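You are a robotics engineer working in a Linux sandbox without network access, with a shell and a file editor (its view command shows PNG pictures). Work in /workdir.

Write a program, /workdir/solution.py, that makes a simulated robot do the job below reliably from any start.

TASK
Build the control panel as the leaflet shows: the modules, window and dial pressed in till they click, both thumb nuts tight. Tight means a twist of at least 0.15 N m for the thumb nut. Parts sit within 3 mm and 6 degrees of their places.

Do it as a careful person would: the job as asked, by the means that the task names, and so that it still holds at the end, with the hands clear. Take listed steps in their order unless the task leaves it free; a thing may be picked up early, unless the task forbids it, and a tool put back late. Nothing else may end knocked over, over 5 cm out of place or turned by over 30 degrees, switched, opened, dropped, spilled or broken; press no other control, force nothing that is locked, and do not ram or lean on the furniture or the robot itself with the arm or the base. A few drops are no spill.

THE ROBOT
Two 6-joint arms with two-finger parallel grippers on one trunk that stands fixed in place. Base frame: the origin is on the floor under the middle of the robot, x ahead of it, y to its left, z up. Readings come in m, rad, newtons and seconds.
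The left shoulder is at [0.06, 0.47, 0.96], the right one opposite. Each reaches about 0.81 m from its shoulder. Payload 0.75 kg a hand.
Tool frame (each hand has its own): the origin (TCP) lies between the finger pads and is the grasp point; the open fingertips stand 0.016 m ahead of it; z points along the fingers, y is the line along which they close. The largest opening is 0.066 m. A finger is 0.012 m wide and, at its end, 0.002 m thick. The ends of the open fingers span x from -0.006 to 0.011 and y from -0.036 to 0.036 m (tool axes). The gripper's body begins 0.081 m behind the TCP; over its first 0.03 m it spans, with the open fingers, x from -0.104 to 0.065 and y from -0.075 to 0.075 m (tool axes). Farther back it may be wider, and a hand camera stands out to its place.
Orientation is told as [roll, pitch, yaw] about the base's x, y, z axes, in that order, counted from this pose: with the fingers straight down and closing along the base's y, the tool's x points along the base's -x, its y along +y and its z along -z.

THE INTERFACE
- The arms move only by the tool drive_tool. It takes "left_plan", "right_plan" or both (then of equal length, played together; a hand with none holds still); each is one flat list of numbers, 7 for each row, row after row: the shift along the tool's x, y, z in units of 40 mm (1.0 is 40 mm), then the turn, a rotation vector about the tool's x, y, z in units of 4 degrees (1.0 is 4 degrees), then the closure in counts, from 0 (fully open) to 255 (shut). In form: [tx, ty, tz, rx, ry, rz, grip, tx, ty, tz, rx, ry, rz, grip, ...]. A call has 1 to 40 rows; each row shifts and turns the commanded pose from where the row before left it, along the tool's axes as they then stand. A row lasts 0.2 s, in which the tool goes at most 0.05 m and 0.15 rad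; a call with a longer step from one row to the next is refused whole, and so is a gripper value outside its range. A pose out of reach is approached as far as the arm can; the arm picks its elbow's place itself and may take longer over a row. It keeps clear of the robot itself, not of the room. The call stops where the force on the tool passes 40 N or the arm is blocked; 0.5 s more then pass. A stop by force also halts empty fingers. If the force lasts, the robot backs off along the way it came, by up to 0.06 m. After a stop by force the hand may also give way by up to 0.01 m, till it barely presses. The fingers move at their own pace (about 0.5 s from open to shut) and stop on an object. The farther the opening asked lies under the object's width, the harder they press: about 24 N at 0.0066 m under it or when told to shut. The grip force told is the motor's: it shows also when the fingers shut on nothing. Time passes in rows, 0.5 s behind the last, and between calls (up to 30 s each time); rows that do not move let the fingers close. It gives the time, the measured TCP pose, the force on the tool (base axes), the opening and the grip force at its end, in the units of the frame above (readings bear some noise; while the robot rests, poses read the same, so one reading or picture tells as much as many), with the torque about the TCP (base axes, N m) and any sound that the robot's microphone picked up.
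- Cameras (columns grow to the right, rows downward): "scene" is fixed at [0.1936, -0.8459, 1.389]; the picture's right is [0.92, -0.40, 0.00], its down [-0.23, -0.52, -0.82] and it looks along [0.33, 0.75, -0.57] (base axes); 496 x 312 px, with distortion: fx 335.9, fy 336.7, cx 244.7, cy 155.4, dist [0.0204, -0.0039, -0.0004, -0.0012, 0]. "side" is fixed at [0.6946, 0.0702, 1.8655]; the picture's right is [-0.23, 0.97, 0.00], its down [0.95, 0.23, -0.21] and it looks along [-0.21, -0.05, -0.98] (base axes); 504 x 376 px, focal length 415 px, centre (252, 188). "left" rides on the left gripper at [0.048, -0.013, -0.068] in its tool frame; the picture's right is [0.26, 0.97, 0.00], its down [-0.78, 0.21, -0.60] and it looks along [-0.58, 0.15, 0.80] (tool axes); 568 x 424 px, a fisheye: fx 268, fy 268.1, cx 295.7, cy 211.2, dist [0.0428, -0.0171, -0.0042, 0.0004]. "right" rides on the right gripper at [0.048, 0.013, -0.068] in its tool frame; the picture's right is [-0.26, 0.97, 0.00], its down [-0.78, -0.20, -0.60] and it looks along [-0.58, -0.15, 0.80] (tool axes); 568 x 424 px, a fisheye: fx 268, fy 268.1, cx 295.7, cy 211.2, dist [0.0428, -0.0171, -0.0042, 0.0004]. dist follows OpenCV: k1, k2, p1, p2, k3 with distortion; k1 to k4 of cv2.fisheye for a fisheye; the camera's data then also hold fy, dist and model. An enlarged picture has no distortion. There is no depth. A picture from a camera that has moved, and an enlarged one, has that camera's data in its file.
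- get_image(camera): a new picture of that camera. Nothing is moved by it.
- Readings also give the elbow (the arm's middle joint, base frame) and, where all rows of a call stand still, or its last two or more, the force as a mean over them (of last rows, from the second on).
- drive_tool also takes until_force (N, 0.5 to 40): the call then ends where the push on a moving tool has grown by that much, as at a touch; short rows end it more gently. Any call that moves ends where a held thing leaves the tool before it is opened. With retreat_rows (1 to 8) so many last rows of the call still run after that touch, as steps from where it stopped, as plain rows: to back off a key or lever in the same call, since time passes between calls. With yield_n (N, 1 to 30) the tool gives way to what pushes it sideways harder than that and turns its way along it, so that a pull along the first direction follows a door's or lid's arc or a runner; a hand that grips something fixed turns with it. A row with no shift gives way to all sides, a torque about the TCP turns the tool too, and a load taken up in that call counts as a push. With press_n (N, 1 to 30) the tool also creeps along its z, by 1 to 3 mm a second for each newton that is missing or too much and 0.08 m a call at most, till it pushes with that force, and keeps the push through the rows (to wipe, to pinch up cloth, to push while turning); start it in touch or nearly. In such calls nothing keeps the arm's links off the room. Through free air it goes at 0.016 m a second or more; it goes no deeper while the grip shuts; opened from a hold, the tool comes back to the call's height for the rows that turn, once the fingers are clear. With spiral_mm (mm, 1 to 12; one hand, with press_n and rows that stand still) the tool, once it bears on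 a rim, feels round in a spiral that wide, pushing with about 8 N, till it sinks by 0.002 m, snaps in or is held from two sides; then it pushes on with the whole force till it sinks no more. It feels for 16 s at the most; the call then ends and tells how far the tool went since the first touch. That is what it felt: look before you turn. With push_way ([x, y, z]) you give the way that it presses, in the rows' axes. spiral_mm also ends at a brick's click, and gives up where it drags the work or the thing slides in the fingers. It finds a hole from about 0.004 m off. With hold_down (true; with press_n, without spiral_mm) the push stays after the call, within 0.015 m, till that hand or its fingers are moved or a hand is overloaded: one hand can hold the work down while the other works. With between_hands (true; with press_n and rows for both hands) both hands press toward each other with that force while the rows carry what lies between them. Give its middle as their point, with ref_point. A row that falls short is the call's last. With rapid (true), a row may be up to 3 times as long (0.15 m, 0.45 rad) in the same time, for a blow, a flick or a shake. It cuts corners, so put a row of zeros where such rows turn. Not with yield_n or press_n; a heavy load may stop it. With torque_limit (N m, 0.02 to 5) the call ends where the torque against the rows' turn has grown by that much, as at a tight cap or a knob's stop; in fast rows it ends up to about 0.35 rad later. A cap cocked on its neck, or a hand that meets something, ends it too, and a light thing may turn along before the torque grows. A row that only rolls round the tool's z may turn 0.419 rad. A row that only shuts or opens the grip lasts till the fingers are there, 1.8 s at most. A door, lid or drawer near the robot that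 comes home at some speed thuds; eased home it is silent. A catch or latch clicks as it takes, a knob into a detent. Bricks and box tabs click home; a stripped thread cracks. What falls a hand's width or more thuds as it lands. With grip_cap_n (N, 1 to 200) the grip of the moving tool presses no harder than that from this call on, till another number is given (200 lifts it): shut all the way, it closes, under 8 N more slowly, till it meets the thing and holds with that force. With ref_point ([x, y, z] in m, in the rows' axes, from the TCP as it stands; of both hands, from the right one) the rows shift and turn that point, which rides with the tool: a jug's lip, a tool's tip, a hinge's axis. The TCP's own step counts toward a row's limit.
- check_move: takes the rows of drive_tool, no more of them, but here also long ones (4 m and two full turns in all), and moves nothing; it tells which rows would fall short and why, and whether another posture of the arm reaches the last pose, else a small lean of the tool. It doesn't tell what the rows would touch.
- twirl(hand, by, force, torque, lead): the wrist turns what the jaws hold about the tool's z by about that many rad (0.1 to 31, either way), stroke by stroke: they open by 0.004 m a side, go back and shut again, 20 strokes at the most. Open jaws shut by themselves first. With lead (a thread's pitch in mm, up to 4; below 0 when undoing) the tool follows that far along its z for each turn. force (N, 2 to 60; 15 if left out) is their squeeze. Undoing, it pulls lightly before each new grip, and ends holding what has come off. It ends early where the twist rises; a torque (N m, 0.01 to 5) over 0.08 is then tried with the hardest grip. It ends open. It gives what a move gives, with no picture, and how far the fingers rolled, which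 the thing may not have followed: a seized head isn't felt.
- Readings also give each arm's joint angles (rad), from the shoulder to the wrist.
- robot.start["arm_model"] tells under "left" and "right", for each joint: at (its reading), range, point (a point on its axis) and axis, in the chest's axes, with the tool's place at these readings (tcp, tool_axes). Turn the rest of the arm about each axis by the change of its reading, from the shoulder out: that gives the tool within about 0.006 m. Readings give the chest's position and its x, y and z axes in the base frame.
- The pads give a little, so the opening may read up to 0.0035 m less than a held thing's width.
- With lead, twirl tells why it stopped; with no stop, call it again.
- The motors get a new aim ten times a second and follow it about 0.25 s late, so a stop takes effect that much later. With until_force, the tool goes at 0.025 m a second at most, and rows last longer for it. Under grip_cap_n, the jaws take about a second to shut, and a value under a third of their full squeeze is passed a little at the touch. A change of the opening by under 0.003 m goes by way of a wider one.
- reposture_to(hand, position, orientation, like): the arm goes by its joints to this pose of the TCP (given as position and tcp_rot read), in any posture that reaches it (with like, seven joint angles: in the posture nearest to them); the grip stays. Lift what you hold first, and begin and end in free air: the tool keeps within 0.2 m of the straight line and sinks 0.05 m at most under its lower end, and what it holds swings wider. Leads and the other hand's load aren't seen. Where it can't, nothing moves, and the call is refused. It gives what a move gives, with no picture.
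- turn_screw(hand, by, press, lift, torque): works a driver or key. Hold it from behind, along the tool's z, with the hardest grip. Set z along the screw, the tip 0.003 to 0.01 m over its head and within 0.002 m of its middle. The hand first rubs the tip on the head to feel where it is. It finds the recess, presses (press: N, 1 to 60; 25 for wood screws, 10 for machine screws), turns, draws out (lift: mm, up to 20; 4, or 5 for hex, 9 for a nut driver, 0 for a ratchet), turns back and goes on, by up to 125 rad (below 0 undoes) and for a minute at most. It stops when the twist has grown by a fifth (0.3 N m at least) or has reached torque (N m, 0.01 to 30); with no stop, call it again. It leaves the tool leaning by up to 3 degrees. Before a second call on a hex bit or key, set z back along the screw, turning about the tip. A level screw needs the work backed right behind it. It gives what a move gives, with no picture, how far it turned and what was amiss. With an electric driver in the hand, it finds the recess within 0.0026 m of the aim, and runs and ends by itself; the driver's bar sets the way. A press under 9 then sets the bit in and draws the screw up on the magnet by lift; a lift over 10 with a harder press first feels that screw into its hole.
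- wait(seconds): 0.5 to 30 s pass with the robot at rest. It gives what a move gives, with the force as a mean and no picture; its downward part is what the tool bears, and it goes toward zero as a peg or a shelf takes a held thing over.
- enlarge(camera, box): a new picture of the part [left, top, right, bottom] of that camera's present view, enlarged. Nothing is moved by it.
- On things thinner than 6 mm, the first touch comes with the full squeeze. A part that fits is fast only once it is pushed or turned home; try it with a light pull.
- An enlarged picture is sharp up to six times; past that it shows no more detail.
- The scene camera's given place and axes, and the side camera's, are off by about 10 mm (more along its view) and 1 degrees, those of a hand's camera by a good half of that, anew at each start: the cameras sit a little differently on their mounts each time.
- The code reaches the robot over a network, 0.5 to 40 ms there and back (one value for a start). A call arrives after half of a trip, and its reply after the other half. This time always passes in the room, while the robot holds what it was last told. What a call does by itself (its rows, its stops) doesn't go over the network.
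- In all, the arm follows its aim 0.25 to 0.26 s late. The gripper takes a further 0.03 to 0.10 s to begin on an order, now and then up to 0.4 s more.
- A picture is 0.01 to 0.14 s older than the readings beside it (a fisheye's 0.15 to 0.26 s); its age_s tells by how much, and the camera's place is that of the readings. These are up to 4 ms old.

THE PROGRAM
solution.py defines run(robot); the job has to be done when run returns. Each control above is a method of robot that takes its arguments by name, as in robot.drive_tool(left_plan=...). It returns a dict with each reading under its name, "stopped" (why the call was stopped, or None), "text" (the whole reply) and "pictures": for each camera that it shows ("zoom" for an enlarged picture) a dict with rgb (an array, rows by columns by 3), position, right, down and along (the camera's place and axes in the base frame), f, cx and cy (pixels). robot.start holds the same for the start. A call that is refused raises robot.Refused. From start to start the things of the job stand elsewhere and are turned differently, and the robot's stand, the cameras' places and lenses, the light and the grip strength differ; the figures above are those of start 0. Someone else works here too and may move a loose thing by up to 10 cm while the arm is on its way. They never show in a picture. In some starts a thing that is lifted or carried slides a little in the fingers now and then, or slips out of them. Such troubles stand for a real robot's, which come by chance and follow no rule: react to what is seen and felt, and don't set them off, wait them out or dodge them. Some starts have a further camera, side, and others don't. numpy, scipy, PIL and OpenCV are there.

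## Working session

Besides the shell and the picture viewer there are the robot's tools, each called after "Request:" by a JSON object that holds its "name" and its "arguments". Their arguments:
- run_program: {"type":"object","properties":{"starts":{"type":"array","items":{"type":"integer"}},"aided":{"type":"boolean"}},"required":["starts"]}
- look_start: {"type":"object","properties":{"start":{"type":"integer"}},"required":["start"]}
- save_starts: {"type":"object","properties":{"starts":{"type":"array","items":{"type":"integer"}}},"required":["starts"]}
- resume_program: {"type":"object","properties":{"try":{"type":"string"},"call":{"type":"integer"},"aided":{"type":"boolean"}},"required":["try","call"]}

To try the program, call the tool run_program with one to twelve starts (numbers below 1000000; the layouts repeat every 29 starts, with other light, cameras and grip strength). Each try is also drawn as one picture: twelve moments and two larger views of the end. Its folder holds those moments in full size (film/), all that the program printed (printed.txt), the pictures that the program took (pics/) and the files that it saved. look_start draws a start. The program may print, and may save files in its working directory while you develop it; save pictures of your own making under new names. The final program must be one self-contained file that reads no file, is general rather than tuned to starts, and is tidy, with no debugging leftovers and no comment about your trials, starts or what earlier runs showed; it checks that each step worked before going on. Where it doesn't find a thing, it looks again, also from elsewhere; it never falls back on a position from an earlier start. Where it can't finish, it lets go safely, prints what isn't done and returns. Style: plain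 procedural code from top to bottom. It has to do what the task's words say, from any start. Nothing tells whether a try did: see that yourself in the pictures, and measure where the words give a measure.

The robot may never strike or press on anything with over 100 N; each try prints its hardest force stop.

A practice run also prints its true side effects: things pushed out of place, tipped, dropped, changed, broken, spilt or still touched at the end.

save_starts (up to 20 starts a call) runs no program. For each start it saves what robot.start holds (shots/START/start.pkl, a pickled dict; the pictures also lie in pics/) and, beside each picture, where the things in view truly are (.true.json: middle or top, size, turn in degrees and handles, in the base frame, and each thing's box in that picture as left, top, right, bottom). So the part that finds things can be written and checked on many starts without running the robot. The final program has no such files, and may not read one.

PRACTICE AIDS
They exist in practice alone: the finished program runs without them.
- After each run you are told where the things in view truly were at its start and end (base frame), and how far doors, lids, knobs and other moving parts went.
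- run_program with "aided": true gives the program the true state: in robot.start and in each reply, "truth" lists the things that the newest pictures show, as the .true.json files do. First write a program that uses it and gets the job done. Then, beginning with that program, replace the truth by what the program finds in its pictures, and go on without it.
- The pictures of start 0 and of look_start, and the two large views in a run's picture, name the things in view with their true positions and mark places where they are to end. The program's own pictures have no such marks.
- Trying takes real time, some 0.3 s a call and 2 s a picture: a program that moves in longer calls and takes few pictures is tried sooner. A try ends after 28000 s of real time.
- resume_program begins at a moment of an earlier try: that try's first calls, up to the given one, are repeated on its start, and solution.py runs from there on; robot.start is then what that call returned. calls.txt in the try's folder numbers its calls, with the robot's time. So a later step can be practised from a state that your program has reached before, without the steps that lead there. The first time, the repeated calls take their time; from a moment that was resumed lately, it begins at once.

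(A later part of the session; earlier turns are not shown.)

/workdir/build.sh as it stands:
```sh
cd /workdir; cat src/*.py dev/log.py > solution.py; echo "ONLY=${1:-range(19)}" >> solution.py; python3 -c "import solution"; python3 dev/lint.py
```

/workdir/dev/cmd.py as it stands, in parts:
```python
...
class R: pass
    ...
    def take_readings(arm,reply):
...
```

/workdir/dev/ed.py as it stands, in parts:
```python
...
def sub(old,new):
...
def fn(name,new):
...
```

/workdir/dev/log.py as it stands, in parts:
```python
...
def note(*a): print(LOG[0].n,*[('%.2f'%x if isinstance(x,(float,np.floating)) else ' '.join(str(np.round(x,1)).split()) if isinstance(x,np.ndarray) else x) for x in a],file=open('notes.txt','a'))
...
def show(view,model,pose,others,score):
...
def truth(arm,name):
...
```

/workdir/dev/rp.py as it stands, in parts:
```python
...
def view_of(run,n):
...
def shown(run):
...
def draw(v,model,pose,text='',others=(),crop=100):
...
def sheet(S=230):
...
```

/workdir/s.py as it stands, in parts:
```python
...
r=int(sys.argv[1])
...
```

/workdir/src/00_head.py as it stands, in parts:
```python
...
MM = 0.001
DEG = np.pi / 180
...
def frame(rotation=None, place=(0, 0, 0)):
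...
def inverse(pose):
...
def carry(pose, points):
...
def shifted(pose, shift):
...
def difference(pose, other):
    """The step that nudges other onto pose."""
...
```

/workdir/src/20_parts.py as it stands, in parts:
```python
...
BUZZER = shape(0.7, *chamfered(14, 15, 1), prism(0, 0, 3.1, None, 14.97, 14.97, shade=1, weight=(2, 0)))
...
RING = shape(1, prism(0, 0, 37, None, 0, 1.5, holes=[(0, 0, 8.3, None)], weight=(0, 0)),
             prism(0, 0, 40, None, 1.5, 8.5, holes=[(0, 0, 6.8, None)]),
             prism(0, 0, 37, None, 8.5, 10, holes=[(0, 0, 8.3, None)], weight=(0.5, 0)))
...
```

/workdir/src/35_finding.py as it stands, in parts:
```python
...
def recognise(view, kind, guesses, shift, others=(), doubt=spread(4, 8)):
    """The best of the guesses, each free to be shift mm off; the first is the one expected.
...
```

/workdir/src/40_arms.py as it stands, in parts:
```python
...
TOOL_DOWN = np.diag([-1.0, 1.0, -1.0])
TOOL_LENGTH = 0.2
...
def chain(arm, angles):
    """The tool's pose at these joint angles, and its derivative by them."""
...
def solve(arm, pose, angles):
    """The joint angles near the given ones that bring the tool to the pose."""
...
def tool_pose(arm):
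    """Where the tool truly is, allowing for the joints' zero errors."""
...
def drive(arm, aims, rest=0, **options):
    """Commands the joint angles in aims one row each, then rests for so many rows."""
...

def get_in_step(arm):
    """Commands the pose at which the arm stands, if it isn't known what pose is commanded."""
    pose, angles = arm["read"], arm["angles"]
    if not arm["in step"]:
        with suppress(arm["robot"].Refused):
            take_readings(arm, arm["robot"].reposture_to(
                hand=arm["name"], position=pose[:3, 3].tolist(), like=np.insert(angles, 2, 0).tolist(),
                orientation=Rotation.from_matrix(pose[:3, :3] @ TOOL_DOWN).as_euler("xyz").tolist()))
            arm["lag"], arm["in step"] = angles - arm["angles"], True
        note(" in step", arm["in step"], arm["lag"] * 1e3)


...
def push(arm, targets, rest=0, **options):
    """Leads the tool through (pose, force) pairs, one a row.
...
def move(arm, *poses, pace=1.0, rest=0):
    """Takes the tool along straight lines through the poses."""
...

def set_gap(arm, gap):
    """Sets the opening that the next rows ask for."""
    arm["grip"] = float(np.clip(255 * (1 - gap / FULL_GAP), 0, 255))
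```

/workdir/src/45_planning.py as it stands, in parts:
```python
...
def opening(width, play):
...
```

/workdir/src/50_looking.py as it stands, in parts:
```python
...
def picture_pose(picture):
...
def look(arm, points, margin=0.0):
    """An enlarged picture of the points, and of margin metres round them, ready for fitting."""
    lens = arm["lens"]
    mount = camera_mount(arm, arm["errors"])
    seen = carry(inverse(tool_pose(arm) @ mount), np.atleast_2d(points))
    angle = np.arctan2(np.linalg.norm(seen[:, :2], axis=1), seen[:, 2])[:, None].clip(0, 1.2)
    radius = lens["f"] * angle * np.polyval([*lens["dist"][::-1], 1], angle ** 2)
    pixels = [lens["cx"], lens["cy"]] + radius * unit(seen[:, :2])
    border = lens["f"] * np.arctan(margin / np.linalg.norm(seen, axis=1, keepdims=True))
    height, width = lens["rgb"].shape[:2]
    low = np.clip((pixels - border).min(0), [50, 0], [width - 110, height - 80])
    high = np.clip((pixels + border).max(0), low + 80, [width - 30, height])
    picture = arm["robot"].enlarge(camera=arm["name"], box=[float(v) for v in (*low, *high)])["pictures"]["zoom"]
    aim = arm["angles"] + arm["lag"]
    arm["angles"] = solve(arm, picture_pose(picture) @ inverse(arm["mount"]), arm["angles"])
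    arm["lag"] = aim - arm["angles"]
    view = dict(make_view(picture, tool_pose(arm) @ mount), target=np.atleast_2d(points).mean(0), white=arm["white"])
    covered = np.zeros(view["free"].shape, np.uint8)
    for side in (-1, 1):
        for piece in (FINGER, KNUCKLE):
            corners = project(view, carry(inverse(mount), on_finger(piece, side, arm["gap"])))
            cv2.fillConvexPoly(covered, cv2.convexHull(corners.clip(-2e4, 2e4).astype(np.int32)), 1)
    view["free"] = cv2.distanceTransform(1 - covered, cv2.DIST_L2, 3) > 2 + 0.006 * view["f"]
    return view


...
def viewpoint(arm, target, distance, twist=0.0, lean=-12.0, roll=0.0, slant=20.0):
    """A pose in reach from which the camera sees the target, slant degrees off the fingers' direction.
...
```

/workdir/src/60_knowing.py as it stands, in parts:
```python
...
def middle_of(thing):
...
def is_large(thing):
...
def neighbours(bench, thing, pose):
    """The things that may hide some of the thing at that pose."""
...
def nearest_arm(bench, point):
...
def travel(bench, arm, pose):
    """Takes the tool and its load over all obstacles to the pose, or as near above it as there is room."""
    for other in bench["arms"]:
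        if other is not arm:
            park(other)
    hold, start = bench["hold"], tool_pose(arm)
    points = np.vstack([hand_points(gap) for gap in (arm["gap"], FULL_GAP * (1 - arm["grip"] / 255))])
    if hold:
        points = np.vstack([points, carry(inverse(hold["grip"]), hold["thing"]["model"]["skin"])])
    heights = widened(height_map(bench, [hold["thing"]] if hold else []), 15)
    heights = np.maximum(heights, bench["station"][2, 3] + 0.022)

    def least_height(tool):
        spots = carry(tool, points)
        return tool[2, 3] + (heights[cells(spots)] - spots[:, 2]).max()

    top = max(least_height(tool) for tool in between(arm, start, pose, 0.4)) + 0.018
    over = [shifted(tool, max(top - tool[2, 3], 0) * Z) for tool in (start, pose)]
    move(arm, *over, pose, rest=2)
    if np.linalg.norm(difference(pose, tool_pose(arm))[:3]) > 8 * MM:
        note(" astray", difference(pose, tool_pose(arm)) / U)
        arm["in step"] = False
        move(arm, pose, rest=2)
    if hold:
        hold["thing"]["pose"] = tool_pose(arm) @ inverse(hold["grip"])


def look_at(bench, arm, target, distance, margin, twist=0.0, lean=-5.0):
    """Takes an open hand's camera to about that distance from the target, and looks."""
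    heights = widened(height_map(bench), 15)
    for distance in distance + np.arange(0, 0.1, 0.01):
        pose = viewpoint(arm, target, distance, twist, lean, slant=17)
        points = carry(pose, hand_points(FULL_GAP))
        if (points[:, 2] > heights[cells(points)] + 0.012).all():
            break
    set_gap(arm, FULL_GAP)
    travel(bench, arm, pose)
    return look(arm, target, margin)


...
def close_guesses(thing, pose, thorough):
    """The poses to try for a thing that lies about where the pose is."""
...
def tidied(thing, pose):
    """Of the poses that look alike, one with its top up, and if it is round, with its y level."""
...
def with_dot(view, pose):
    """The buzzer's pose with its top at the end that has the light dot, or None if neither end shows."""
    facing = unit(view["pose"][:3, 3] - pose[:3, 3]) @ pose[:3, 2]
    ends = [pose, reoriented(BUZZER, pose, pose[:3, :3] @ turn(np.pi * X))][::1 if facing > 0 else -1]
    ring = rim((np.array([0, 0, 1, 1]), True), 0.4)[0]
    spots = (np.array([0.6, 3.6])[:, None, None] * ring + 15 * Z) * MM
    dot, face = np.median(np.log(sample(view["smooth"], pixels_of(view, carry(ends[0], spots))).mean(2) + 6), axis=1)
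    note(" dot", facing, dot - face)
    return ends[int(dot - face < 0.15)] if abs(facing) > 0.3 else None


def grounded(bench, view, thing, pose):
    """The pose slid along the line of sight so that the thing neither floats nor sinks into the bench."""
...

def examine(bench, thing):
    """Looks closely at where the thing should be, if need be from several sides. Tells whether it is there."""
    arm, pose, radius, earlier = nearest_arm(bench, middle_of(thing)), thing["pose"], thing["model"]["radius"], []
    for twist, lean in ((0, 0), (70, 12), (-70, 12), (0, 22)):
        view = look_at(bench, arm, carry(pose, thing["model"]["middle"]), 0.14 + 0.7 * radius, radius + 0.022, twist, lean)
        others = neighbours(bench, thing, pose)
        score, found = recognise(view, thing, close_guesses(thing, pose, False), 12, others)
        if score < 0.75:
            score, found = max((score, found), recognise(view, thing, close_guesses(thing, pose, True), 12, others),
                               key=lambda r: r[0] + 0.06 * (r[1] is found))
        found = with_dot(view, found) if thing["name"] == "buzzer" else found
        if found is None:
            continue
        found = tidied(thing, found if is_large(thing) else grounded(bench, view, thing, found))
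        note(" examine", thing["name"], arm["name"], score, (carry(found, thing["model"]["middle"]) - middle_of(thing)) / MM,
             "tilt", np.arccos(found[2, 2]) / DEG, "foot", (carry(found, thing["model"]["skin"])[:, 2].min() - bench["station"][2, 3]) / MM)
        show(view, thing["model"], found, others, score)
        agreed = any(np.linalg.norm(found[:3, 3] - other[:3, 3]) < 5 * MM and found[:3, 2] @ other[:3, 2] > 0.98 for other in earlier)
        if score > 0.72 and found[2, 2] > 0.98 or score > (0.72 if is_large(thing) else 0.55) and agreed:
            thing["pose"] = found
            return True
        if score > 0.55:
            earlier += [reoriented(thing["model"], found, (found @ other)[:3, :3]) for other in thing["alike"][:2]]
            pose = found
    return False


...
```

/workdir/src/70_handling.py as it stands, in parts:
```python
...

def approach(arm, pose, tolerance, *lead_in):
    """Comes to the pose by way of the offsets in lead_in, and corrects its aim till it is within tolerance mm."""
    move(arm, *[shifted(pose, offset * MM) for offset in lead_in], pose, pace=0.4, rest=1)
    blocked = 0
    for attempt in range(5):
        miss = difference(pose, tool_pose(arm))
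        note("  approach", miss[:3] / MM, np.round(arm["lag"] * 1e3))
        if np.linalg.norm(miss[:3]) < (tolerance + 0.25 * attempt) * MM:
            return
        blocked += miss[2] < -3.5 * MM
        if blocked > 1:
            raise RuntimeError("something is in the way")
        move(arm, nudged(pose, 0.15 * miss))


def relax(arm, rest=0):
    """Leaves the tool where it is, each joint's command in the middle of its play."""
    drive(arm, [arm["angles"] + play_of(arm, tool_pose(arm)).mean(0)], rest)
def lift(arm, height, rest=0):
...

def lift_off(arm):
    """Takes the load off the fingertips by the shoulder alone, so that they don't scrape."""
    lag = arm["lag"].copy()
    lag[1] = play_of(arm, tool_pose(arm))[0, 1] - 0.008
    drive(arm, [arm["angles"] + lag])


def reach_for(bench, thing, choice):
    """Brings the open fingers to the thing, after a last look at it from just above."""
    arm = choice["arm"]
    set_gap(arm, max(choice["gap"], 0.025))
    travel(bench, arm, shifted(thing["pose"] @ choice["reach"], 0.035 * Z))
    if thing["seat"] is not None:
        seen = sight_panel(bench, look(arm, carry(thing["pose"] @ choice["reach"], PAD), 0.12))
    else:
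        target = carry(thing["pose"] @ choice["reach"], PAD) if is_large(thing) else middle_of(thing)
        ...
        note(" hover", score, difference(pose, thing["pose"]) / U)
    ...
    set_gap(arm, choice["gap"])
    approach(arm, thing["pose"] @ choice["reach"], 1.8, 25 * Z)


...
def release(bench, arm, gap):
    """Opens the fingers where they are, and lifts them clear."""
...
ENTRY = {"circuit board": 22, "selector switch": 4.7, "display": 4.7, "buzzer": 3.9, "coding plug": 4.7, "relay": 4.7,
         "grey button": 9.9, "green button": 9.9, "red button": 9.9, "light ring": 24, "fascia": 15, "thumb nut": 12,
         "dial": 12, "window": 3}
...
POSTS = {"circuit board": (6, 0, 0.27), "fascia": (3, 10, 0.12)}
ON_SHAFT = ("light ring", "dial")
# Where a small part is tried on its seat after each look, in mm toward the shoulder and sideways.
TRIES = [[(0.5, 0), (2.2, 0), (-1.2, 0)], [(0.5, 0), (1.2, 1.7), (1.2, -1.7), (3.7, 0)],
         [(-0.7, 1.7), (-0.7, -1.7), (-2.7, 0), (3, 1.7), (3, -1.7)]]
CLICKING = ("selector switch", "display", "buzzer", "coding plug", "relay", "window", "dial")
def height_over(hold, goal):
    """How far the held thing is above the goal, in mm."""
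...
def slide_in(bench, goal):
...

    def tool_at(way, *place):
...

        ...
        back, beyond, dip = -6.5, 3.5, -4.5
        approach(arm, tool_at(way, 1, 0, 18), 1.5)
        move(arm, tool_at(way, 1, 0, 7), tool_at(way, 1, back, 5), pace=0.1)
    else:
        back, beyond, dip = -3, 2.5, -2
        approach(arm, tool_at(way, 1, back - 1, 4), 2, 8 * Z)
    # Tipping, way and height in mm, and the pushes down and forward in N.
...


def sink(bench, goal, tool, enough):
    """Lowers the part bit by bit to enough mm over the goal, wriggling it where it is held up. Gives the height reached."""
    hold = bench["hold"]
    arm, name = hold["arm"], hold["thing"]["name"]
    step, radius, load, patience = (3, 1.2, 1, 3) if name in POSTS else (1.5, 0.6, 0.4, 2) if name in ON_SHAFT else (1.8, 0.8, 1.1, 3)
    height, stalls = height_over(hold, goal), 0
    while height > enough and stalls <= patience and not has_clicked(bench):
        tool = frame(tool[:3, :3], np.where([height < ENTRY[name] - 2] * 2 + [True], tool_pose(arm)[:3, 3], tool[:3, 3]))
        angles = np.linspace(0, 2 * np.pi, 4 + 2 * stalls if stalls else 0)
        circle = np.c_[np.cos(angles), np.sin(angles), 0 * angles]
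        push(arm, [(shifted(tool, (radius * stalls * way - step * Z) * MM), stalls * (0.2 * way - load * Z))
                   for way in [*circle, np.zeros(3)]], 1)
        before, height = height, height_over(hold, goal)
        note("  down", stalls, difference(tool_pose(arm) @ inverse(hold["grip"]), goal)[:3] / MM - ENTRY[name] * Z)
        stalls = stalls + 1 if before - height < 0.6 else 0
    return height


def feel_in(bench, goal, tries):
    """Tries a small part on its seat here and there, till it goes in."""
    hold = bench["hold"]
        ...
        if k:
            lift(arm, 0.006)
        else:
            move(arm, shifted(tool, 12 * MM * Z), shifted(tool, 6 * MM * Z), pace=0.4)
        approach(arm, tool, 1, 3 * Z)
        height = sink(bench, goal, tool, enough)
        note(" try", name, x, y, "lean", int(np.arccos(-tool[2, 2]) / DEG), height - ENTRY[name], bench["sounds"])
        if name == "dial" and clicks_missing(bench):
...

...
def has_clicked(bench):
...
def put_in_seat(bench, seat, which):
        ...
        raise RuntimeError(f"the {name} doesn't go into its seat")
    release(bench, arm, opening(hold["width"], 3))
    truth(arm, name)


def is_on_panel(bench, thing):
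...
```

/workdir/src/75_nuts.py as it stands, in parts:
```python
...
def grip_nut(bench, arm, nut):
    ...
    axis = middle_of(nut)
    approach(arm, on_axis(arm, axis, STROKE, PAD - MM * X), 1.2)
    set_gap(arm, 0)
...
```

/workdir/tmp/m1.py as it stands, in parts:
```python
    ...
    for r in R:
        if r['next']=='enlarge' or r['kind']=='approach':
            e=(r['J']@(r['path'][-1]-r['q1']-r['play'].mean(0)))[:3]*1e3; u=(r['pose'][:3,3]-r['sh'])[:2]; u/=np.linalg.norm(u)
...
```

View /workdir/tmp/a.png

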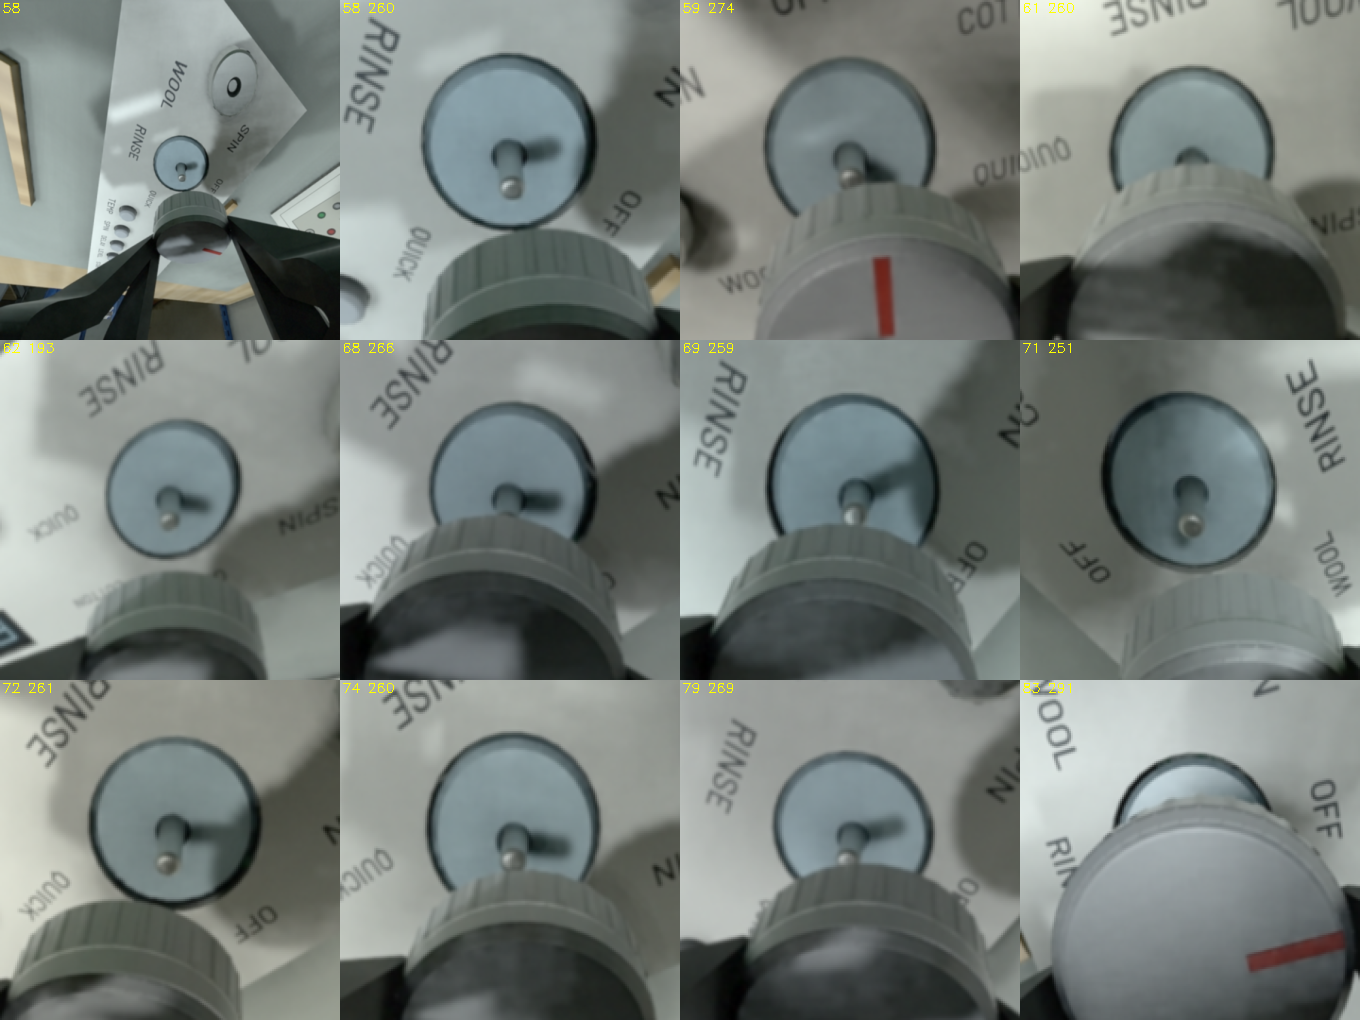

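```bash
cd /workdir/dev; python3 - <<'E'
from ed import *
sub('''    aim = arm["angles"] + arm["lag"]
    arm["angles"] = solve(arm, picture_pose(picture) @ inverse(arm["mount"]), arm["angles"])
    arm["lag"] = aim - arm["angles"]
''','')
fn('get_in_step','''def get_in_step(arm):
    """Commands outright the pose that the rows should add up to, since their sum drifts and a stop cuts it short."""
    aim = arm["angles"] + arm["lag"]
    pose = chain(arm, aim)[0]
    with suppress(arm["robot"].Refused):
        take_readings(arm, arm["robot"].reposture_to(
            hand=arm["name"], position=pose[:3, 3].tolist(), like=np.insert(aim, 2, 0).tolist(),
            orientation=Rotation.from_matrix(pose[:3, :3] @ TOOL_DOWN).as_euler("xyz").tolist()))
        arm["lag"], arm["in step"] = aim - arm["angles"], True
''')
sub('''    get_in_step(arm)
    legs =''','''    if not arm["in step"]:
        get_in_step(arm)
    legs =''')
sub('''def set_gap(arm, gap):''','''def steer(arm, shift):
    """Shifts the tool a little. The arm only sinks, and the wrist, which has the least friction, swings it sideways."""
    tool, slope = chain(arm, arm["angles"] + arm["errors"][:6])
    along = tool[:3, 2]
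    swing = np.cross(along, shift - Z * (shift @ along) / along[2]) / TOOL_LENGTH
    drive(arm, [arm["angles"] + arm["lag"] + np.linalg.solve(slope, np.r_[shift, swing])])


def set_gap(arm, gap):''')
sub('''    move(arm, *over, pose, rest=2)
    if np''','''    get_in_step(arm)
    move(arm, *over, pose, rest=2)
    if np''')
sub('''        arm["in step"] = False
        move(arm, pose, rest=2)''','''        get_in_step(arm)
        move(arm, pose, rest=2)''')
fn('approach','''def approach(arm, pose, tolerance, *lead_in):
    """Comes down to the pose by way of the heights in lead_in, and corrects its aim till it is within tolerance mm."""
    move(arm, *[shifted(pose, height * MM * Z) for height in (*lead_in, 0.5)], pace=0.4, rest=1)
    blocked = 0
    for attempt in range(6):
        miss = difference(pose, tool_pose(arm))[:3] / MM
        note("  approach", miss, np.round(arm["lag"] * 1e3))
        if np.hypot(*miss[:2]) < tolerance + 0.1 * attempt and abs(miss[2]) < 1.3 + 0.2 * attempt:
            return
        blocked += miss[2] < -3.5
        if blocked > 2:
            raise RuntimeError("something is in the way")
        if np.linalg.norm(miss) > 3.5 or miss[2] > 1.5 or pose[2, 2] > -0.7:
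            move(arm, shifted(pose, 0.15 * miss * MM))
        else:
            steer(arm, np.minimum(miss, [9, 9, 0]) * MM)
''')
sub('1.8, 25 * Z)','1.2, 25)')
sub('2, 8 * Z)','1.2, 8)')
sub('approach(arm, tool_at(way, 1, 0, 18), 1.5)','approach(arm, tool_at(way, 1, 0, 18), 1)')
sub('PAD - MM * X), 1.2)','PAD - MM * X), 0.8)')
fn('sink','''def sink(bench, goal, tool, enough):
    """Lowers the part bit by bit to enough mm over the goal, wriggling it where it is held up. Gives the height reached."""
    hold = bench["hold"]
    arm, name = hold["arm"], hold["thing"]["name"]
    step, radius, load, patience = (3, 1.2, 1, 3) if name in POSTS else (1.2, 0, 0, 0) if name in ON_SHAFT else (1.8, 0.8, 1.1, 3)
    height, held_up, stalls = height_over(hold, goal), 0, 0
    while height > enough and stalls <= patience and not has_clicked(bench):
        tool = frame(tool[:3, :3], np.where([height < ENTRY[name] - 2] * 2 + [True], tool_pose(arm)[:3, 3], tool[:3, 3]))
        if stalls:
            angles = np.linspace(0, 2 * np.pi, 4 + 2 * stalls)
            push(arm, [(shifted(tool, (radius * stalls * way - step * Z) * MM), stalls * (0.2 * way - load * Z))
                       for way in [*np.c_[np.cos(angles), np.sin(angles), 0 * angles], np.zeros(3)]], 1)
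        else:
            steer(arm, 0.8 * difference(tool, tool_pose(arm))[:3] * (height > ENTRY[name] - 0.5) - step * MM * Z)
        before, height = height, height_over(hold, goal)
        note("  down", stalls, difference(tool_pose(arm) @ inverse(hold["grip"]), goal)[:3] / MM - ENTRY[name] * Z)
        held_up = max(held_up + 0.8 * step - (before - height), 0)
        stalls = stalls + 1 if before - height < 0.6 and held_up > 2 else 0
    return height
''')
sub('''[(0.5, 0), (2.2, 0), (-1.2, 0)], [(0.5, 0), (1.2, 1.7), (1.2, -1.7), (3.7, 0)],
         [(-0.7, 1.7), (-0.7, -1.7), (-2.7, 0), (3, 1.7), (3, -1.7)]]''','''[(0, 0), (1.7, 0), (-1.7, 0)], [(0, 0), (0.8, 1.7), (0.8, -1.7), (3.3, 0)],
         [(-1, 1.7), (-1, -1.7), (-3.3, 0), (2.6, 1.7), (2.6, -1.7)]]''')
sub('''        if k:
            lift(arm, 0.006)
        else:
            move(arm, shifted(tool, 12 * MM * Z), shifted(tool, 6 * MM * Z), pace=0.4)
        approach(arm, tool, 1, 3 * Z)
''','''        if k:
            lift_off(arm)
            lift(arm, 0.006)
        approach(arm, tool, 0.7, 12, 7, 3)
''')
E
cd ..; sh build.sh; for s in 59 62; do grep -n "light ring" runs/032_start$s/notes.txt | cut -c1-150 | head -14; done
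```

```text
9:64  search light ring 2.68 [611.9 311.6 751.6]
575:751 STEP 13 light ring 0 call 751 t=1020 cpu=131
576:753  examine light ring left 0.82 [ 1.2 -0.7 0.6] tilt 0.63 foot 0.30
586:767 STEP 13 light ring 1 call 767 t=1041 cpu=132
587:769  examine light ring left 0.82 [ 0.9 -1.2 0.2] tilt 0.63 foot 1.03
604:786  try light ring 0.50 0 lean 1 -5.39 []
605:790    TRUE light ring [-84. -0.] foot 22.00 yaw -200.00 tilt 0 housing [0.518, -0.05] 90.00
606:790 STEP 13 light ring 2 call 790 t=1071 cpu=135
607:792  examine light ring right 0.45 [ -2.3 -1.2 -13.6] tilt 6.11 foot 24.28
608:794  examine light ring right 0.49 [ -0.7 -2.2 -14.8] tilt 2.48 foot 24.27
609:796  examine light ring right 0.47 [ -3.1 1. -13.9] tilt 5.24 foot 24.29
610:798  examine light ring right 0.69 [ 2. -9.5 19.5] tilt 49.07 foot 46.91
617:856  search light ring 1.54 [ 596.9 -281.3 753.3]
618:858  examine light ring right 0.63 [-4.1 -1.7 7.4] tilt 0.72 foot 8.86
9:64  search light ring 2.68 [445. 417.6 755.2]
522:678 STEP 13 light ring 0 call 678 t=982 cpu=140
523:681  examine light ring left 0.87 [ 0.8 -0. -0.8] tilt 0.31 foot 0.79
532:694 STEP 13 light ring 1 call 694 t=1005 cpu=141
533:696  examine light ring left 0.86 [-0.2 -1.8 0.1] tilt 0.20 foot 0.70
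552:717  try light ring 0.50 0 lean 20 1.38 []
562:727  try light ring 2.20 0 lean 20 0.91 []
570:735  try light ring -1.20 0 lean 20 1.29 []
571:736    TRUE light ring [-86.3 2. ] foot 46.00 yaw -43.00 tilt 0 housing [0.548, -0.129] -94.00
585:752  try light ring 0.50 0 lean 20 -5.07 []
586:756    TRUE light ring [-84.1 -0.4] foot 22.00 yaw -44.00 tilt 0 housing [0.548, -0.129] -93.00
587:756 STEP 13 light ring 2 call 756 t=1083 cpu=143
588:758  examine light ring right 0.46 [ -1.8 -1.9 -17.7] tilt 1.70 foot 24.14
589:760  examine light ring right 0.45 [ 0.6 -2.8 -17.6] tilt 2.32 foot 24.08
```

```bash
cd /workdir; grep -n "examine buzzer\| dot " runs/032_start68/notes.txt | cut -c1-150 | head -8; cat > tmp/p2.py <<'E'
import sys; sys.path.insert(0,'/workdir/dev')
from rp import *
for s,ns in ((59,(792,794,796)),(62,(758,760))):
    for n in ns:
        v=view_of((32,s),n); sh=shown((32,s))[n]; draw(v,RING,sh[1],'%d %d %.2f'%(s,n,sh[3]),sh[2],70)
ls=open('runs/032_start68/notes.txt').read().split('\n')
for n in [int(l.split()[0]) for l in ls if ' dot ' in l][:3]: draw(view_of((32,68),n),None,None,str(n),crop=70)
sheet(340)
E
python3 tmp/p2.py; grep -h "examine light ring" runs/032*/notes.txt | grep "foot 2" | awk '{print $6}' | tr '\n' ' '
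```

```text
132:201  dot 0.08 0.01
133:203  dot -0.20 -0.00
134:205  dot 0.36 0.56
135:205  examine buzzer left 0.77 [1.6 0.8 0.6] tilt 88.40 foot -9.65
136:207  dot 0.00 0.14
138:213  dot 0.07 0.01
139:215  dot 0.21 -0.01
140:217  dot 0.36 0.53
0.48 0.57 0.86 0.45 0.49 0.47 0.45 0.55 0.83 0.46 0.45 0.46 0.60 0.42 0.46 0.48 0.47 0.84 0.84 0.52 0.52 0.43 0.86 0.86 0.87 0.83 0.66 0.64 0.51 0.48 0.46 0.84 0.83 0.46 0.59 0.85 
```

View /workdir/tmp/a.png

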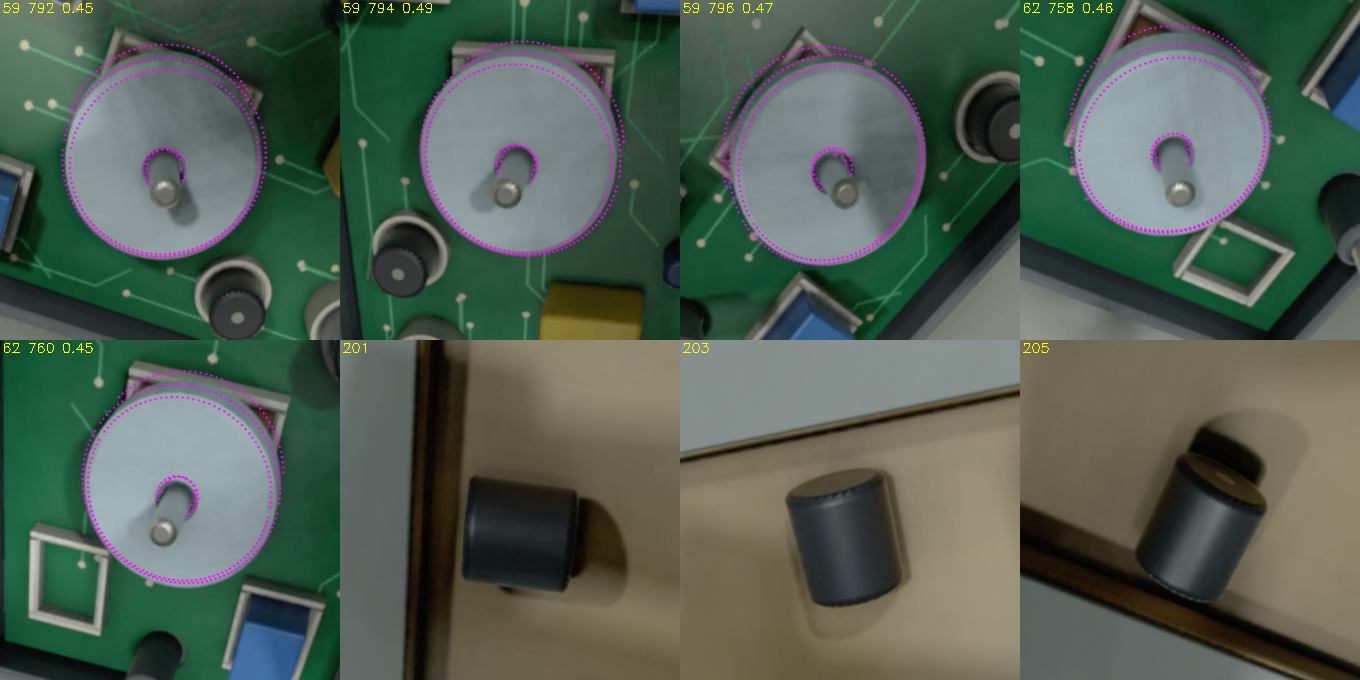

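```bash
cd /workdir/dev; python3 - <<'E'
from ed import *
sub('''    return ends[int(dot - face < 0.15)] if abs(facing) > 0.3 else None''','''    return ends[int(dot - face < 0.15)], abs(facing) > 0.3''')
sub('''the light dot, or None if neither end shows."""''','''the light dot, and whether an end shows at all."""''')
sub('def look_at(bench, arm, target, distance, margin, twist=0.0, lean=-5.0):','def look_at(bench, arm, target, distance, margin, twist=0.0, lean=-5.0, roll=0.0):')
sub('viewpoint(arm, target, distance, twist, lean, slant=17)','viewpoint(arm, target, distance, twist, lean, roll, 17)')
fn('examine','''def examine(bench, thing):
    """Looks closely at where the thing should be, if need be from several sides. Tells whether it is there."""
    arm, pose, model, earlier = nearest_arm(bench, middle_of(thing)), thing["pose"], thing["model"], []
    for angles in ((0, 0, 0), (70, 12, 9), (-70, 12, -9), (0, 22, 0)):
        view = look_at(bench, arm, carry(pose, model["middle"]), 0.14 + 0.7 * model["radius"], model["radius"] + 0.022, *angles)
        others = neighbours(bench, thing, pose)
        score, found = recognise(view, thing, close_guesses(thing, pose, False), 12, others)
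        if score < 0.75:
            score, found = max((score, found), recognise(view, thing, close_guesses(thing, pose, True), 12, others),
                               key=lambda r: r[0] + 0.06 * (r[1] is found))
        found, top_known = with_dot(view, found) if model is BUZZER else (found, True)
        found = tidied(thing, found if is_large(thing) else grounded(bench, view, thing, found))
        middle, axis = carry(found, model["middle"]), found[:3, 2]
        note(" examine", thing["name"], arm["name"], score, (middle - middle_of(thing)) / MM,
             "tilt", np.arccos(found[2, 2]) / DEG, "foot", (carry(found, model["skin"])[:, 2].min() - bench["station"][2, 3]) / MM)
        show(view, model, found, others, score)
        agreed = any(np.linalg.norm(middle - place) < 5 * MM and axis @ way > 0.98 for place, way in earlier)
        if score > 0.72 and axis[2] > 0.98 or score > (0.72 if is_large(thing) else 0.55) and agreed and top_known:
            thing["pose"] = found
            return True
        if score > 0.55:
            earlier += [(middle, axis), (middle, -axis)][:1 + (thing["reversible"] or not top_known)]
            pose = found
    return False
''')
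sub('''    release(bench, arm, opening(hold["width"], 3))
    truth(arm, name)''','''    release(bench, arm, opening(hold["width"], 3))
    if name in ON_SHAFT:
        thing["pose"] = goal
    truth(arm, name)''')
E
cd ..; python3 s.py 32 62 72 59 75 68 | cut -c1-260
```

```text
== start 59 (layout 1) t 2075 fails 2 
   0 circuit board @68 149s picks 6 slides 1  
   1 selector switch @180 128s picks 3 slides 0  P P P
   8 grey button @525 73s picks 3 slides 0  P
   13 light ring @751 253s picks 7 slides 0 FAIL ng isn't found S S S S S 867:fingers missed  878:fingers missed  889:fingers missed  900:fingers missed  911:fingers missed  S S S S S
   14 fascia @1006 88s picks 1 slides 1  S
   15 thumb nut @1048 237s picks 2 slides 0  P P 1245:something is in way
   17 dial @1418 99s picks 1 slides 0  S
   18 window @1500 0s picks 0 slides 0 FAIL ow isn't found 
== start 62 (layout 4) t 2344 fails 2 
   0 circuit board @68 191s picks 3 slides 2  99: doesn't go into its seat 117:stopped in row 8 (right hand): hel S
   5 relay @363 30s picks 0 slides 0 FAIL  into its seat 366:there is no way to grip  368:there is no way to grip  370:there is no way to grip  372:there is no way to grip  374:there is no way to grip  376:there is no way to gr
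   13 light ring @678 101s picks 2 slides 0 FAIL ng isn't found S S S S S S S S S S S S
   17 dial @1236 475s picks 4 slides 0  1293:pop 1294:selector switch has come loose 1353:pop 1354:selector switch has come loose 1401:pop 1470:pop 1599:pop 1603: doesn't go into its seat
   18 window @1610 99s picks 1 slides 0  S
== start 68 (layout 10) t 2274 fails 1 
   3 buzzer @198 0s picks 0 slides 0 FAIL er isn't found S S S S S S S S S S S S S S S S S S S S S S S S S S S S S S S S S S S S
   14 fascia @790 115s picks 3 slides 1  804:stopped in row 5 (right hand): hel
   15 thumb nut @848 290s picks 1 slides 0  P P 974:something is in way P 1098:stopped in row 3 (left hand): held P
   18 window @1362 315s picks 5 slides 0  1406:something is in way 1456:something is in way
== start 72 (layout 14) t 1782 fails 1 
   0 circuit board @68 54s picks 2 slides 1  82:fingers missed 
   18 window @1176 221s picks 3 slides 0 FAIL  into its seat S 1260:fingers missed  1265:there is no way to grip  1268:there is no way to grip  1271:there is no way to grip  1274:there is no way to grip  1277:there is no way to gri
== start 75 (layout 17) t 1623 fails 1 
   13 light ring @599 82s picks 2 slides 0  641:pop
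   14 fascia @673 672s picks 12 slides 2 FAIL  into its seat 696: doesn't go into its seat 755:fingers missed  764:stopped in row 4 (right hand): hel 776:pop 779:fingers missed  S 804:fingers missed  S S S S S 936: isn't where it w
```

```bash
cd /workdir; W=140 ./n.sh 32 75 673 780 | grep -v approach | head -70; cat n.sh
```

```text
673 panel 0.86 [-0.3 -0.4 -0.9 0.2 0.1 -0.1]
673 seated? [-0.1 -0.5 0.7] [0.4 0.5 3.6]
673 DONE light ring ['pop', 'snap']
673 STEP 14 fascia 0 call 673 t=951 cpu=118
675 examine fascia right 0.95 [0.2 -0.8 -1.8] tilt 0.32 foot -2.64
675 plan right 2.36 lean 10.31 width 59.30 stretch 564.67
677 panel 0.88 [0.8 0.6 0.7 -0.1 0.2 -0]
679 hover 0.98 [0.3 -0.1 0.1 0.2 0.1 0.1]
681 gap 58.50 59.30
683 hold 0.93 [0.5 0.1 -1.2 -0.4 0.3 -0.1]
683 seat cost 0.30 detour 3.13
685 hold 0.85 [-0.1 -0 -0.1 0.3 0 0]
689 slid [1 -0.1] [-2.8 2.1 -0] 0
690 slid [1 -0.1] [2.3 5 0.7] 0
691 slid [1 -0.1] [2.6 4.9 0.8] 0
692 down 0 [3.2 5.1 0.9]
693 down 1 [4.3 6 0.9]
694 down 2 [4.7 7.2 0.9]
695 down 3 [4.7 8.4 0.6]
696 TRUE fascia [-8.3 3.4] foot 34.00 yaw 0.00 tilt 1 housing [0.51, -0.178] -94.00
696 TROUBLE the fascia doesn't go into its seat
700 set down [0.4 0.5 -0.7 0.2 -0.3 -0.6]
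703 STEP 14 fascia 1 call 703 t=1000 cpu=120
705 examine fascia right 0.99 [-0.7 -1.2 -2.7] tilt 4.83 foot 1.48
705 plan right 1.84 lean 6.93 width 19.30 stretch 527.19
707 panel 0.85 [0.1 0.4 -0.6 0.1 0.1 -0.1]
709 hover 0.93 [0.3 0.6 -0.6 0.5 0.7 0]
712 gap 18.40 19.30
714 hold 0.87 [2.2 -0 -0.6 0.4 0.2 -0.1]
714 seat cost 0.18 detour 3.02
716 hold 0.86 [0 -0 0.1 -0.4 -0 0]
720 slid [1 -0.1] [-3.1 2.6 -0] 0
721 slid [1 -0.1] [1.1 4.3 0.2] 0
722 slid [1 -0.1] [2.2 4.4 -0.8] 0
723 down 0 [3.4 5.4 -3.1]
724 down 0 [5.5 6.4 -3.4]
725 down 1 [6.1 6.9 -3.6]
726 down 2 [6.4 7.9 -4.9]
727 down 0 [6.5 8.1 -4.8]
728 down 1 [7.3 7.9 -5.2]
729 down 2 [9.3 7.6 -7]
730 down 0 [9.8 8 -7.1]
731 down 1 [10.3 7.9 -8.2]
732 down 0 [10.5 8 -8.3]
733 down 1 [11.1 7.9 -9.8]
734 down 0 [11.3 8 -10.1]
735 down 1 [12.4 8 -11.8]
736 down 0 [12 8.2 -12]
737 down 1 [12.9 7.7 -13.1]
738 down 0 [13 7.8 -13]
739 down 1 [13.2 7.7 -13.4]
740 down 2 [14.1 7.7 -15.9]
744 TRUE fascia [-10.6 37.3] foot 0.00 yaw 3.00 tilt 27 housing [0.51, -0.178] -94.00
744 STEP 14 fascia 2 call 744 t=1060 cpu=123
746 examine fascia right 0.66 [17.8 0.4 4.9] tilt 21.34 foot 2.67
748 examine fascia right 0.78 [22.6 -0.3 3.6] tilt 26.98 foot -1.66
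748 plan right 6.99 lean 15.27 width 59.30 stretch 575.68
750 hover 0.80 [-0.2 0.3 1.7 -0.1 -0.4 0]
752 gap 0.00 59.30
755 TROUBLE the fingers missed the fascia
755 STEP 14 fascia 3 call 755 t=1081 cpu=128
757 examine fascia right 0.88 [14.5 0.2 -4.5] tilt 23.34 foot -1.48
759 examine fascia right 0.83 [14.7 0.1 -4.9] tilt 23.11 foot -2.19
759 plan right 6.94 lean 18.47 width 59.30 stretch 586.24
761 hover 0.97 [0.6 1.5 0.6 -0.2 0.2 -0]
763 gap 58.30 59.30
764 TEXT stopped in row 4 (right hand): the held thing left the tool; the commanded pose is now the measured one
764 TROUBLE stopped in row 4 (right hand): the held thing left the tool; the commanded pose is now the measured one
765 STEP 14 fascia 4 call 765 t=1102 cpu=131
766 in step True [-0.2 -8 -4.4 0.5 1.9 -0.1]
#!/bin/sh
# n.sh RUN START FROM TO [grep-pattern]
f=$(printf "/workdir/runs/%03d_start%d/notes.txt" $1 $2)
awk -v a=$3 -v b=$4 '$1>=a && $1<=b' $f | grep -E "${5:-.}" | sed 's/  */ /g; s/\[ /[/g; s/ \]/]/g; s/\. / /g; s/\.\]/]/g' | cut -c1-${W:-170}
```

```bash
cd /workdir; W=130 ./n.sh 32 72 1176 1268 | grep -v "approach\|down\|slid" | head -50; echo; W=130 ./n.sh 32 68 1362 1500 | grep -v "approach\|down\|slid\|hold\|gap" | head -50; grep "search window\|search fascia" runs/032_start{72,68,59,62,74,83}/notes.txt | cut -c1-120
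```

```text
1176 DONE dial ['snap']
1176 STEP 18 window 0 call 1176 t=1561 cpu=131
1201 search window 2.36 [632.8 -383.4 758.7]
1203 examine window right 0.78 [-0 -0.5 0.2] tilt 4.58 foot -0.46
1203 plan right 9.28 lean 4.58 width 32.00 stretch 565.54
1205 hover 0.83 [-0.8 -0.1 1 -0.1 1.9 0.3]
1208 gap 31.00 32.00
1210 hold 0.74 [-0.9 0.2 -1.3 -0.4 0.8 -0]
1210 seat cost 1000.00 detour 9.24
1212 hold 0.76 [0.2 0.2 -0.3 -0.3 0.1 -0.1]
1217 STEP 18 window 1 call 1217 t=1615 cpu=136
1219 examine window right 0.87 [1.1 0.2 -0.8] tilt 5.26 foot -1.55
1219 plan right 6.11 lean 30.01 width 32.00 stretch 528.65
1221 hover 0.90 [2.1 -0.4 -0.6 -2.1 4 -0.1]
1223 gap 30.50 32.00
1225 hold 0.77 [0.9 0 -0.8 -0.4 0.9 -0.5]
1225 seat cost 5.97 detour 11.08
1227 hold 0.81 [-0.3 -0.3 0.1 0.8 0.1 0.7]
1228 panel 0.94 [2.3 2.5 0.3 0.1 -0 -0]
1242 try window 0.50 0 lean 34 -2.12 ['due']
1246 STEP 18 window 2 call 1246 t=1657 cpu=137
1248 examine window right 0.75 [1.9 -0.4 -5.2] tilt 40.94 foot 17.59
1250 examine window right 0.67 [1.9 -1.9 -2.5] tilt 33.26 foot 23.29
1251 panel 0.89 [-0.1 -1.8 -1 -0 -0.2 0.1]
1251 seated? [3.1 -0.8 -0.6] [3.4 32.9 0]
1251 plan right 26.22 lean 35.15 width 32.00 stretch 572.07
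1253 hover 0.55 [-1.8 1 1.6 -5.2 1.9 -1]
1257 gap 3.10 32.00
1260 TROUBLE the fingers missed the window
1260 STEP 18 window 3 call 1260 t=1705 cpu=163
1262 examine window right 0.63 [-3.2 3.1 15.7] tilt 45.85 foot 22.18
1264 examine window right 0.81 [13.6 6 -11.2] tilt 6.99 foot 16.47
1265 panel 0.88 [5.3 -0.3 0.3 -0 -0.2 3.1]
1265 seated? [8.2 5.8 -10.3] [6.1 3.7 11.1]
1265 TROUBLE there is no way to grip the window
1265 STEP 18 window 4 call 1265 t=1726 cpu=177
1267 examine window right 0.90 [4.8 1.3 0.3] tilt 5.20 foot 17.87
1268 panel 0.82 [-0.3 0.3 -0.4 0 -0.4 -0]
1268 seated? [13.3 6.8 -9.7] [5 1.7 12.5]
1268 TROUBLE there is no way to grip the window
1268 STEP 18 window 5 call 1268 t=1731 cpu=179

1362 DONE dial ['snap']
1362 STEP 18 window 0 call 1362 t=1959 cpu=256
1365 examine window right 0.88 [-2.3 -0.3 3.8] tilt 1.69 foot 1.43
1365 plan right 5.01 lean 31.64 width 32.00 stretch 516.24
1367 hover 0.76 [-0.4 0.3 -1.7 0.9 0.5 0.3]
1371 seat cost 2.50 detour 8.83
1374 panel 0.93 [1.9 0.8 0.2 0.3 0.2 -0.2]
1391 try window 0.50 0 lean 29 -2.94 ['due']
1395 STEP 18 window 1 call 1395 t=2012 cpu=258
1397 examine window right 0.76 [-0.2 1.4 -0.2] tilt 26.03 foot 23.94
1399 examine window right 0.69 [7.6 7.4 30.2] tilt 70.82 foot 30.10
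1401 examine window right 0.76 [3.7 2.4 -7.6] tilt 11.37 foot 20.67
1402 panel 0.84 [-1.2 0.4 0.3 0.1 -0.3 0.2]
1402 seated? [4.9 1.5 -8.1] [0.3 11.1 1]
1402 plan right 24.27 lean 24.28 width 32.00 stretch 581.31
1404 hover 0.67 [-1.9 -0.3 5.1 1.3 -2.7 0.8]
1406 TROUBLE something is in the way
1407 STEP 18 window 2 call 1407 t=2059 cpu=287
1409 examine window right 0.76 [-2.5 -0.1 3.1] tilt 26.50 foot 24.55
1411 examine window right 0.65 [-2.7 -0.9 5.6] tilt 5.10 foot 30.66
1413 examine window right 0.68 [-5.6 1.1 9] tilt 3.14 foot 35.76
1414 panel 0.93 [-0 -0.5 -0.3 -0.1 -0.3 -0.1]
1414 seated? [-2.8 2.6 6.1] [1.8 2.9 0.3]
1414 plan right 5.39 lean 31.93 width 32.00 stretch 583.26
1416 hover 0.72 [4.1 2.1 -4.3 -0.6 -1.7 -0.4]
1420 seat cost 2.63 detour 8.72
1423 panel 0.91 [2.3 0.4 -0.1 0.2 0.3 0.4]
1438 try window 0.50 0 lean 29 -2.31 ['due']
1442 STEP 18 window 3 call 1442 t=2153 cpu=330
1444 examine window right 0.69 [-3 -1.9 2.1] tilt 4.24 foot 30.91
1446 examine window right 0.79 [7.9 -4 28.5] tilt 73.73 foot 32.55
1448 examine window right 0.71 [6.1 1.8 26.6] tilt 59.84 foot 32.88
1450 examine window right 0.87 [-0.7 2 -4.9] tilt 10.43 foot 20.64
1451 panel 0.88 [0.6 0.5 0.5 -0.1 -0.5 0.3]
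1451 seated? [1.6 2.6 -5.1] [7.6 7.8 4.1]
1451 plan left 17.10 lean 31.62 width 32.00 stretch 584.91
1454 hover 0.71 [0.4 -2.5 -3.8 -3.2 -3.8 -4.1]
1456 TROUBLE something is in the way
1457 STEP 18 window 4 call 1457 t=2223 cpu=373
1459 examine window left 0.91 [1.3 -1.6 -0] tilt 0.71 foot 22.42
1460 panel 0.85 [0.1 1.6 0.6 0.2 0.4 0.5]
1460 seated? [2.4 -2.9 -9] [0.4 1.1 0.5]
1460 plan right 25.35 lean 29.73 width 32.00 stretch 581.64
1463 hover 0.84 [-1.3 1.1 8.8 0.8 1.5 -0.1]
1469 seat cost 4.02 detour 9.68
1472 panel 0.95 [2.6 -0.6 -0.8 0 0.5 -0.1]
1488 try window 0.50 0 lean 27 -2.50 ['due']
1489 TEXT heard: snap
1492 STEP 18 window 5 call 1492 t=2274 cpu=375
1492 DONE window ['due', 'snap']
runs/032_start72/notes.txt:64  search fascia 2.04 [ 637.6 -381. 757.7]
runs/032_start72/notes.txt:1201  search window 2.36 [ 632.8 -383.4 758.7]
runs/032_start68/notes.txt:64  search fascia 1.98 [ 532. -277.1 757. ]
runs/032_start68/notes.txt:64  search window 2.55 [ 686.1 -360.2 757. ]
runs/032_start68/notes.txt:296  search window 2.39 [ 686. -359.8 754.5]
runs/032_start68/notes.txt:340  search window 2.41 [ 688.3 -359.9 754.4]
runs/032_start59/notes.txt:64  search fascia 2.22 [ 596.4 -357. 753.1]
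runs/032_start59/notes.txt:64  search window 2.18 [ 673.7 -413.8 752.2]
runs/032_start59/notes.txt:856  search window 2.32 [ 674.5 -413.6 752.9]
runs/032_start59/notes.txt:1018  search fascia 1.82 [ 521.1 -348.3 753.1]
runs/032_start62/notes.txt:64  search fascia 1.93 [ 666.5 -368.4 755. ]
runs/032_start62/notes.txt:822  search window 1.72 [ 604.8 -248.2 753.3]
runs/032_start62/notes.txt:858  search window 1.61 [ 601.8 -255.9 753.1]
runs/032_start62/notes.txt:1623  search window 2.43 [ 632.7 -365.4 754. ]
runs/032_start74/notes.txt:64  search fascia 1.73 [ 642.1 -343.7 755.2]
runs/032_start74/notes.txt:64  search window 2.08 [ 556.6 -375.4 754.8]
runs/032_start83/notes.txt:64  search fascia 1.66 [ 704. -337.3 755.3]
runs/032_start83/notes.txt:64  search window 1.87 [ 604.9 -349. 755.3]
```

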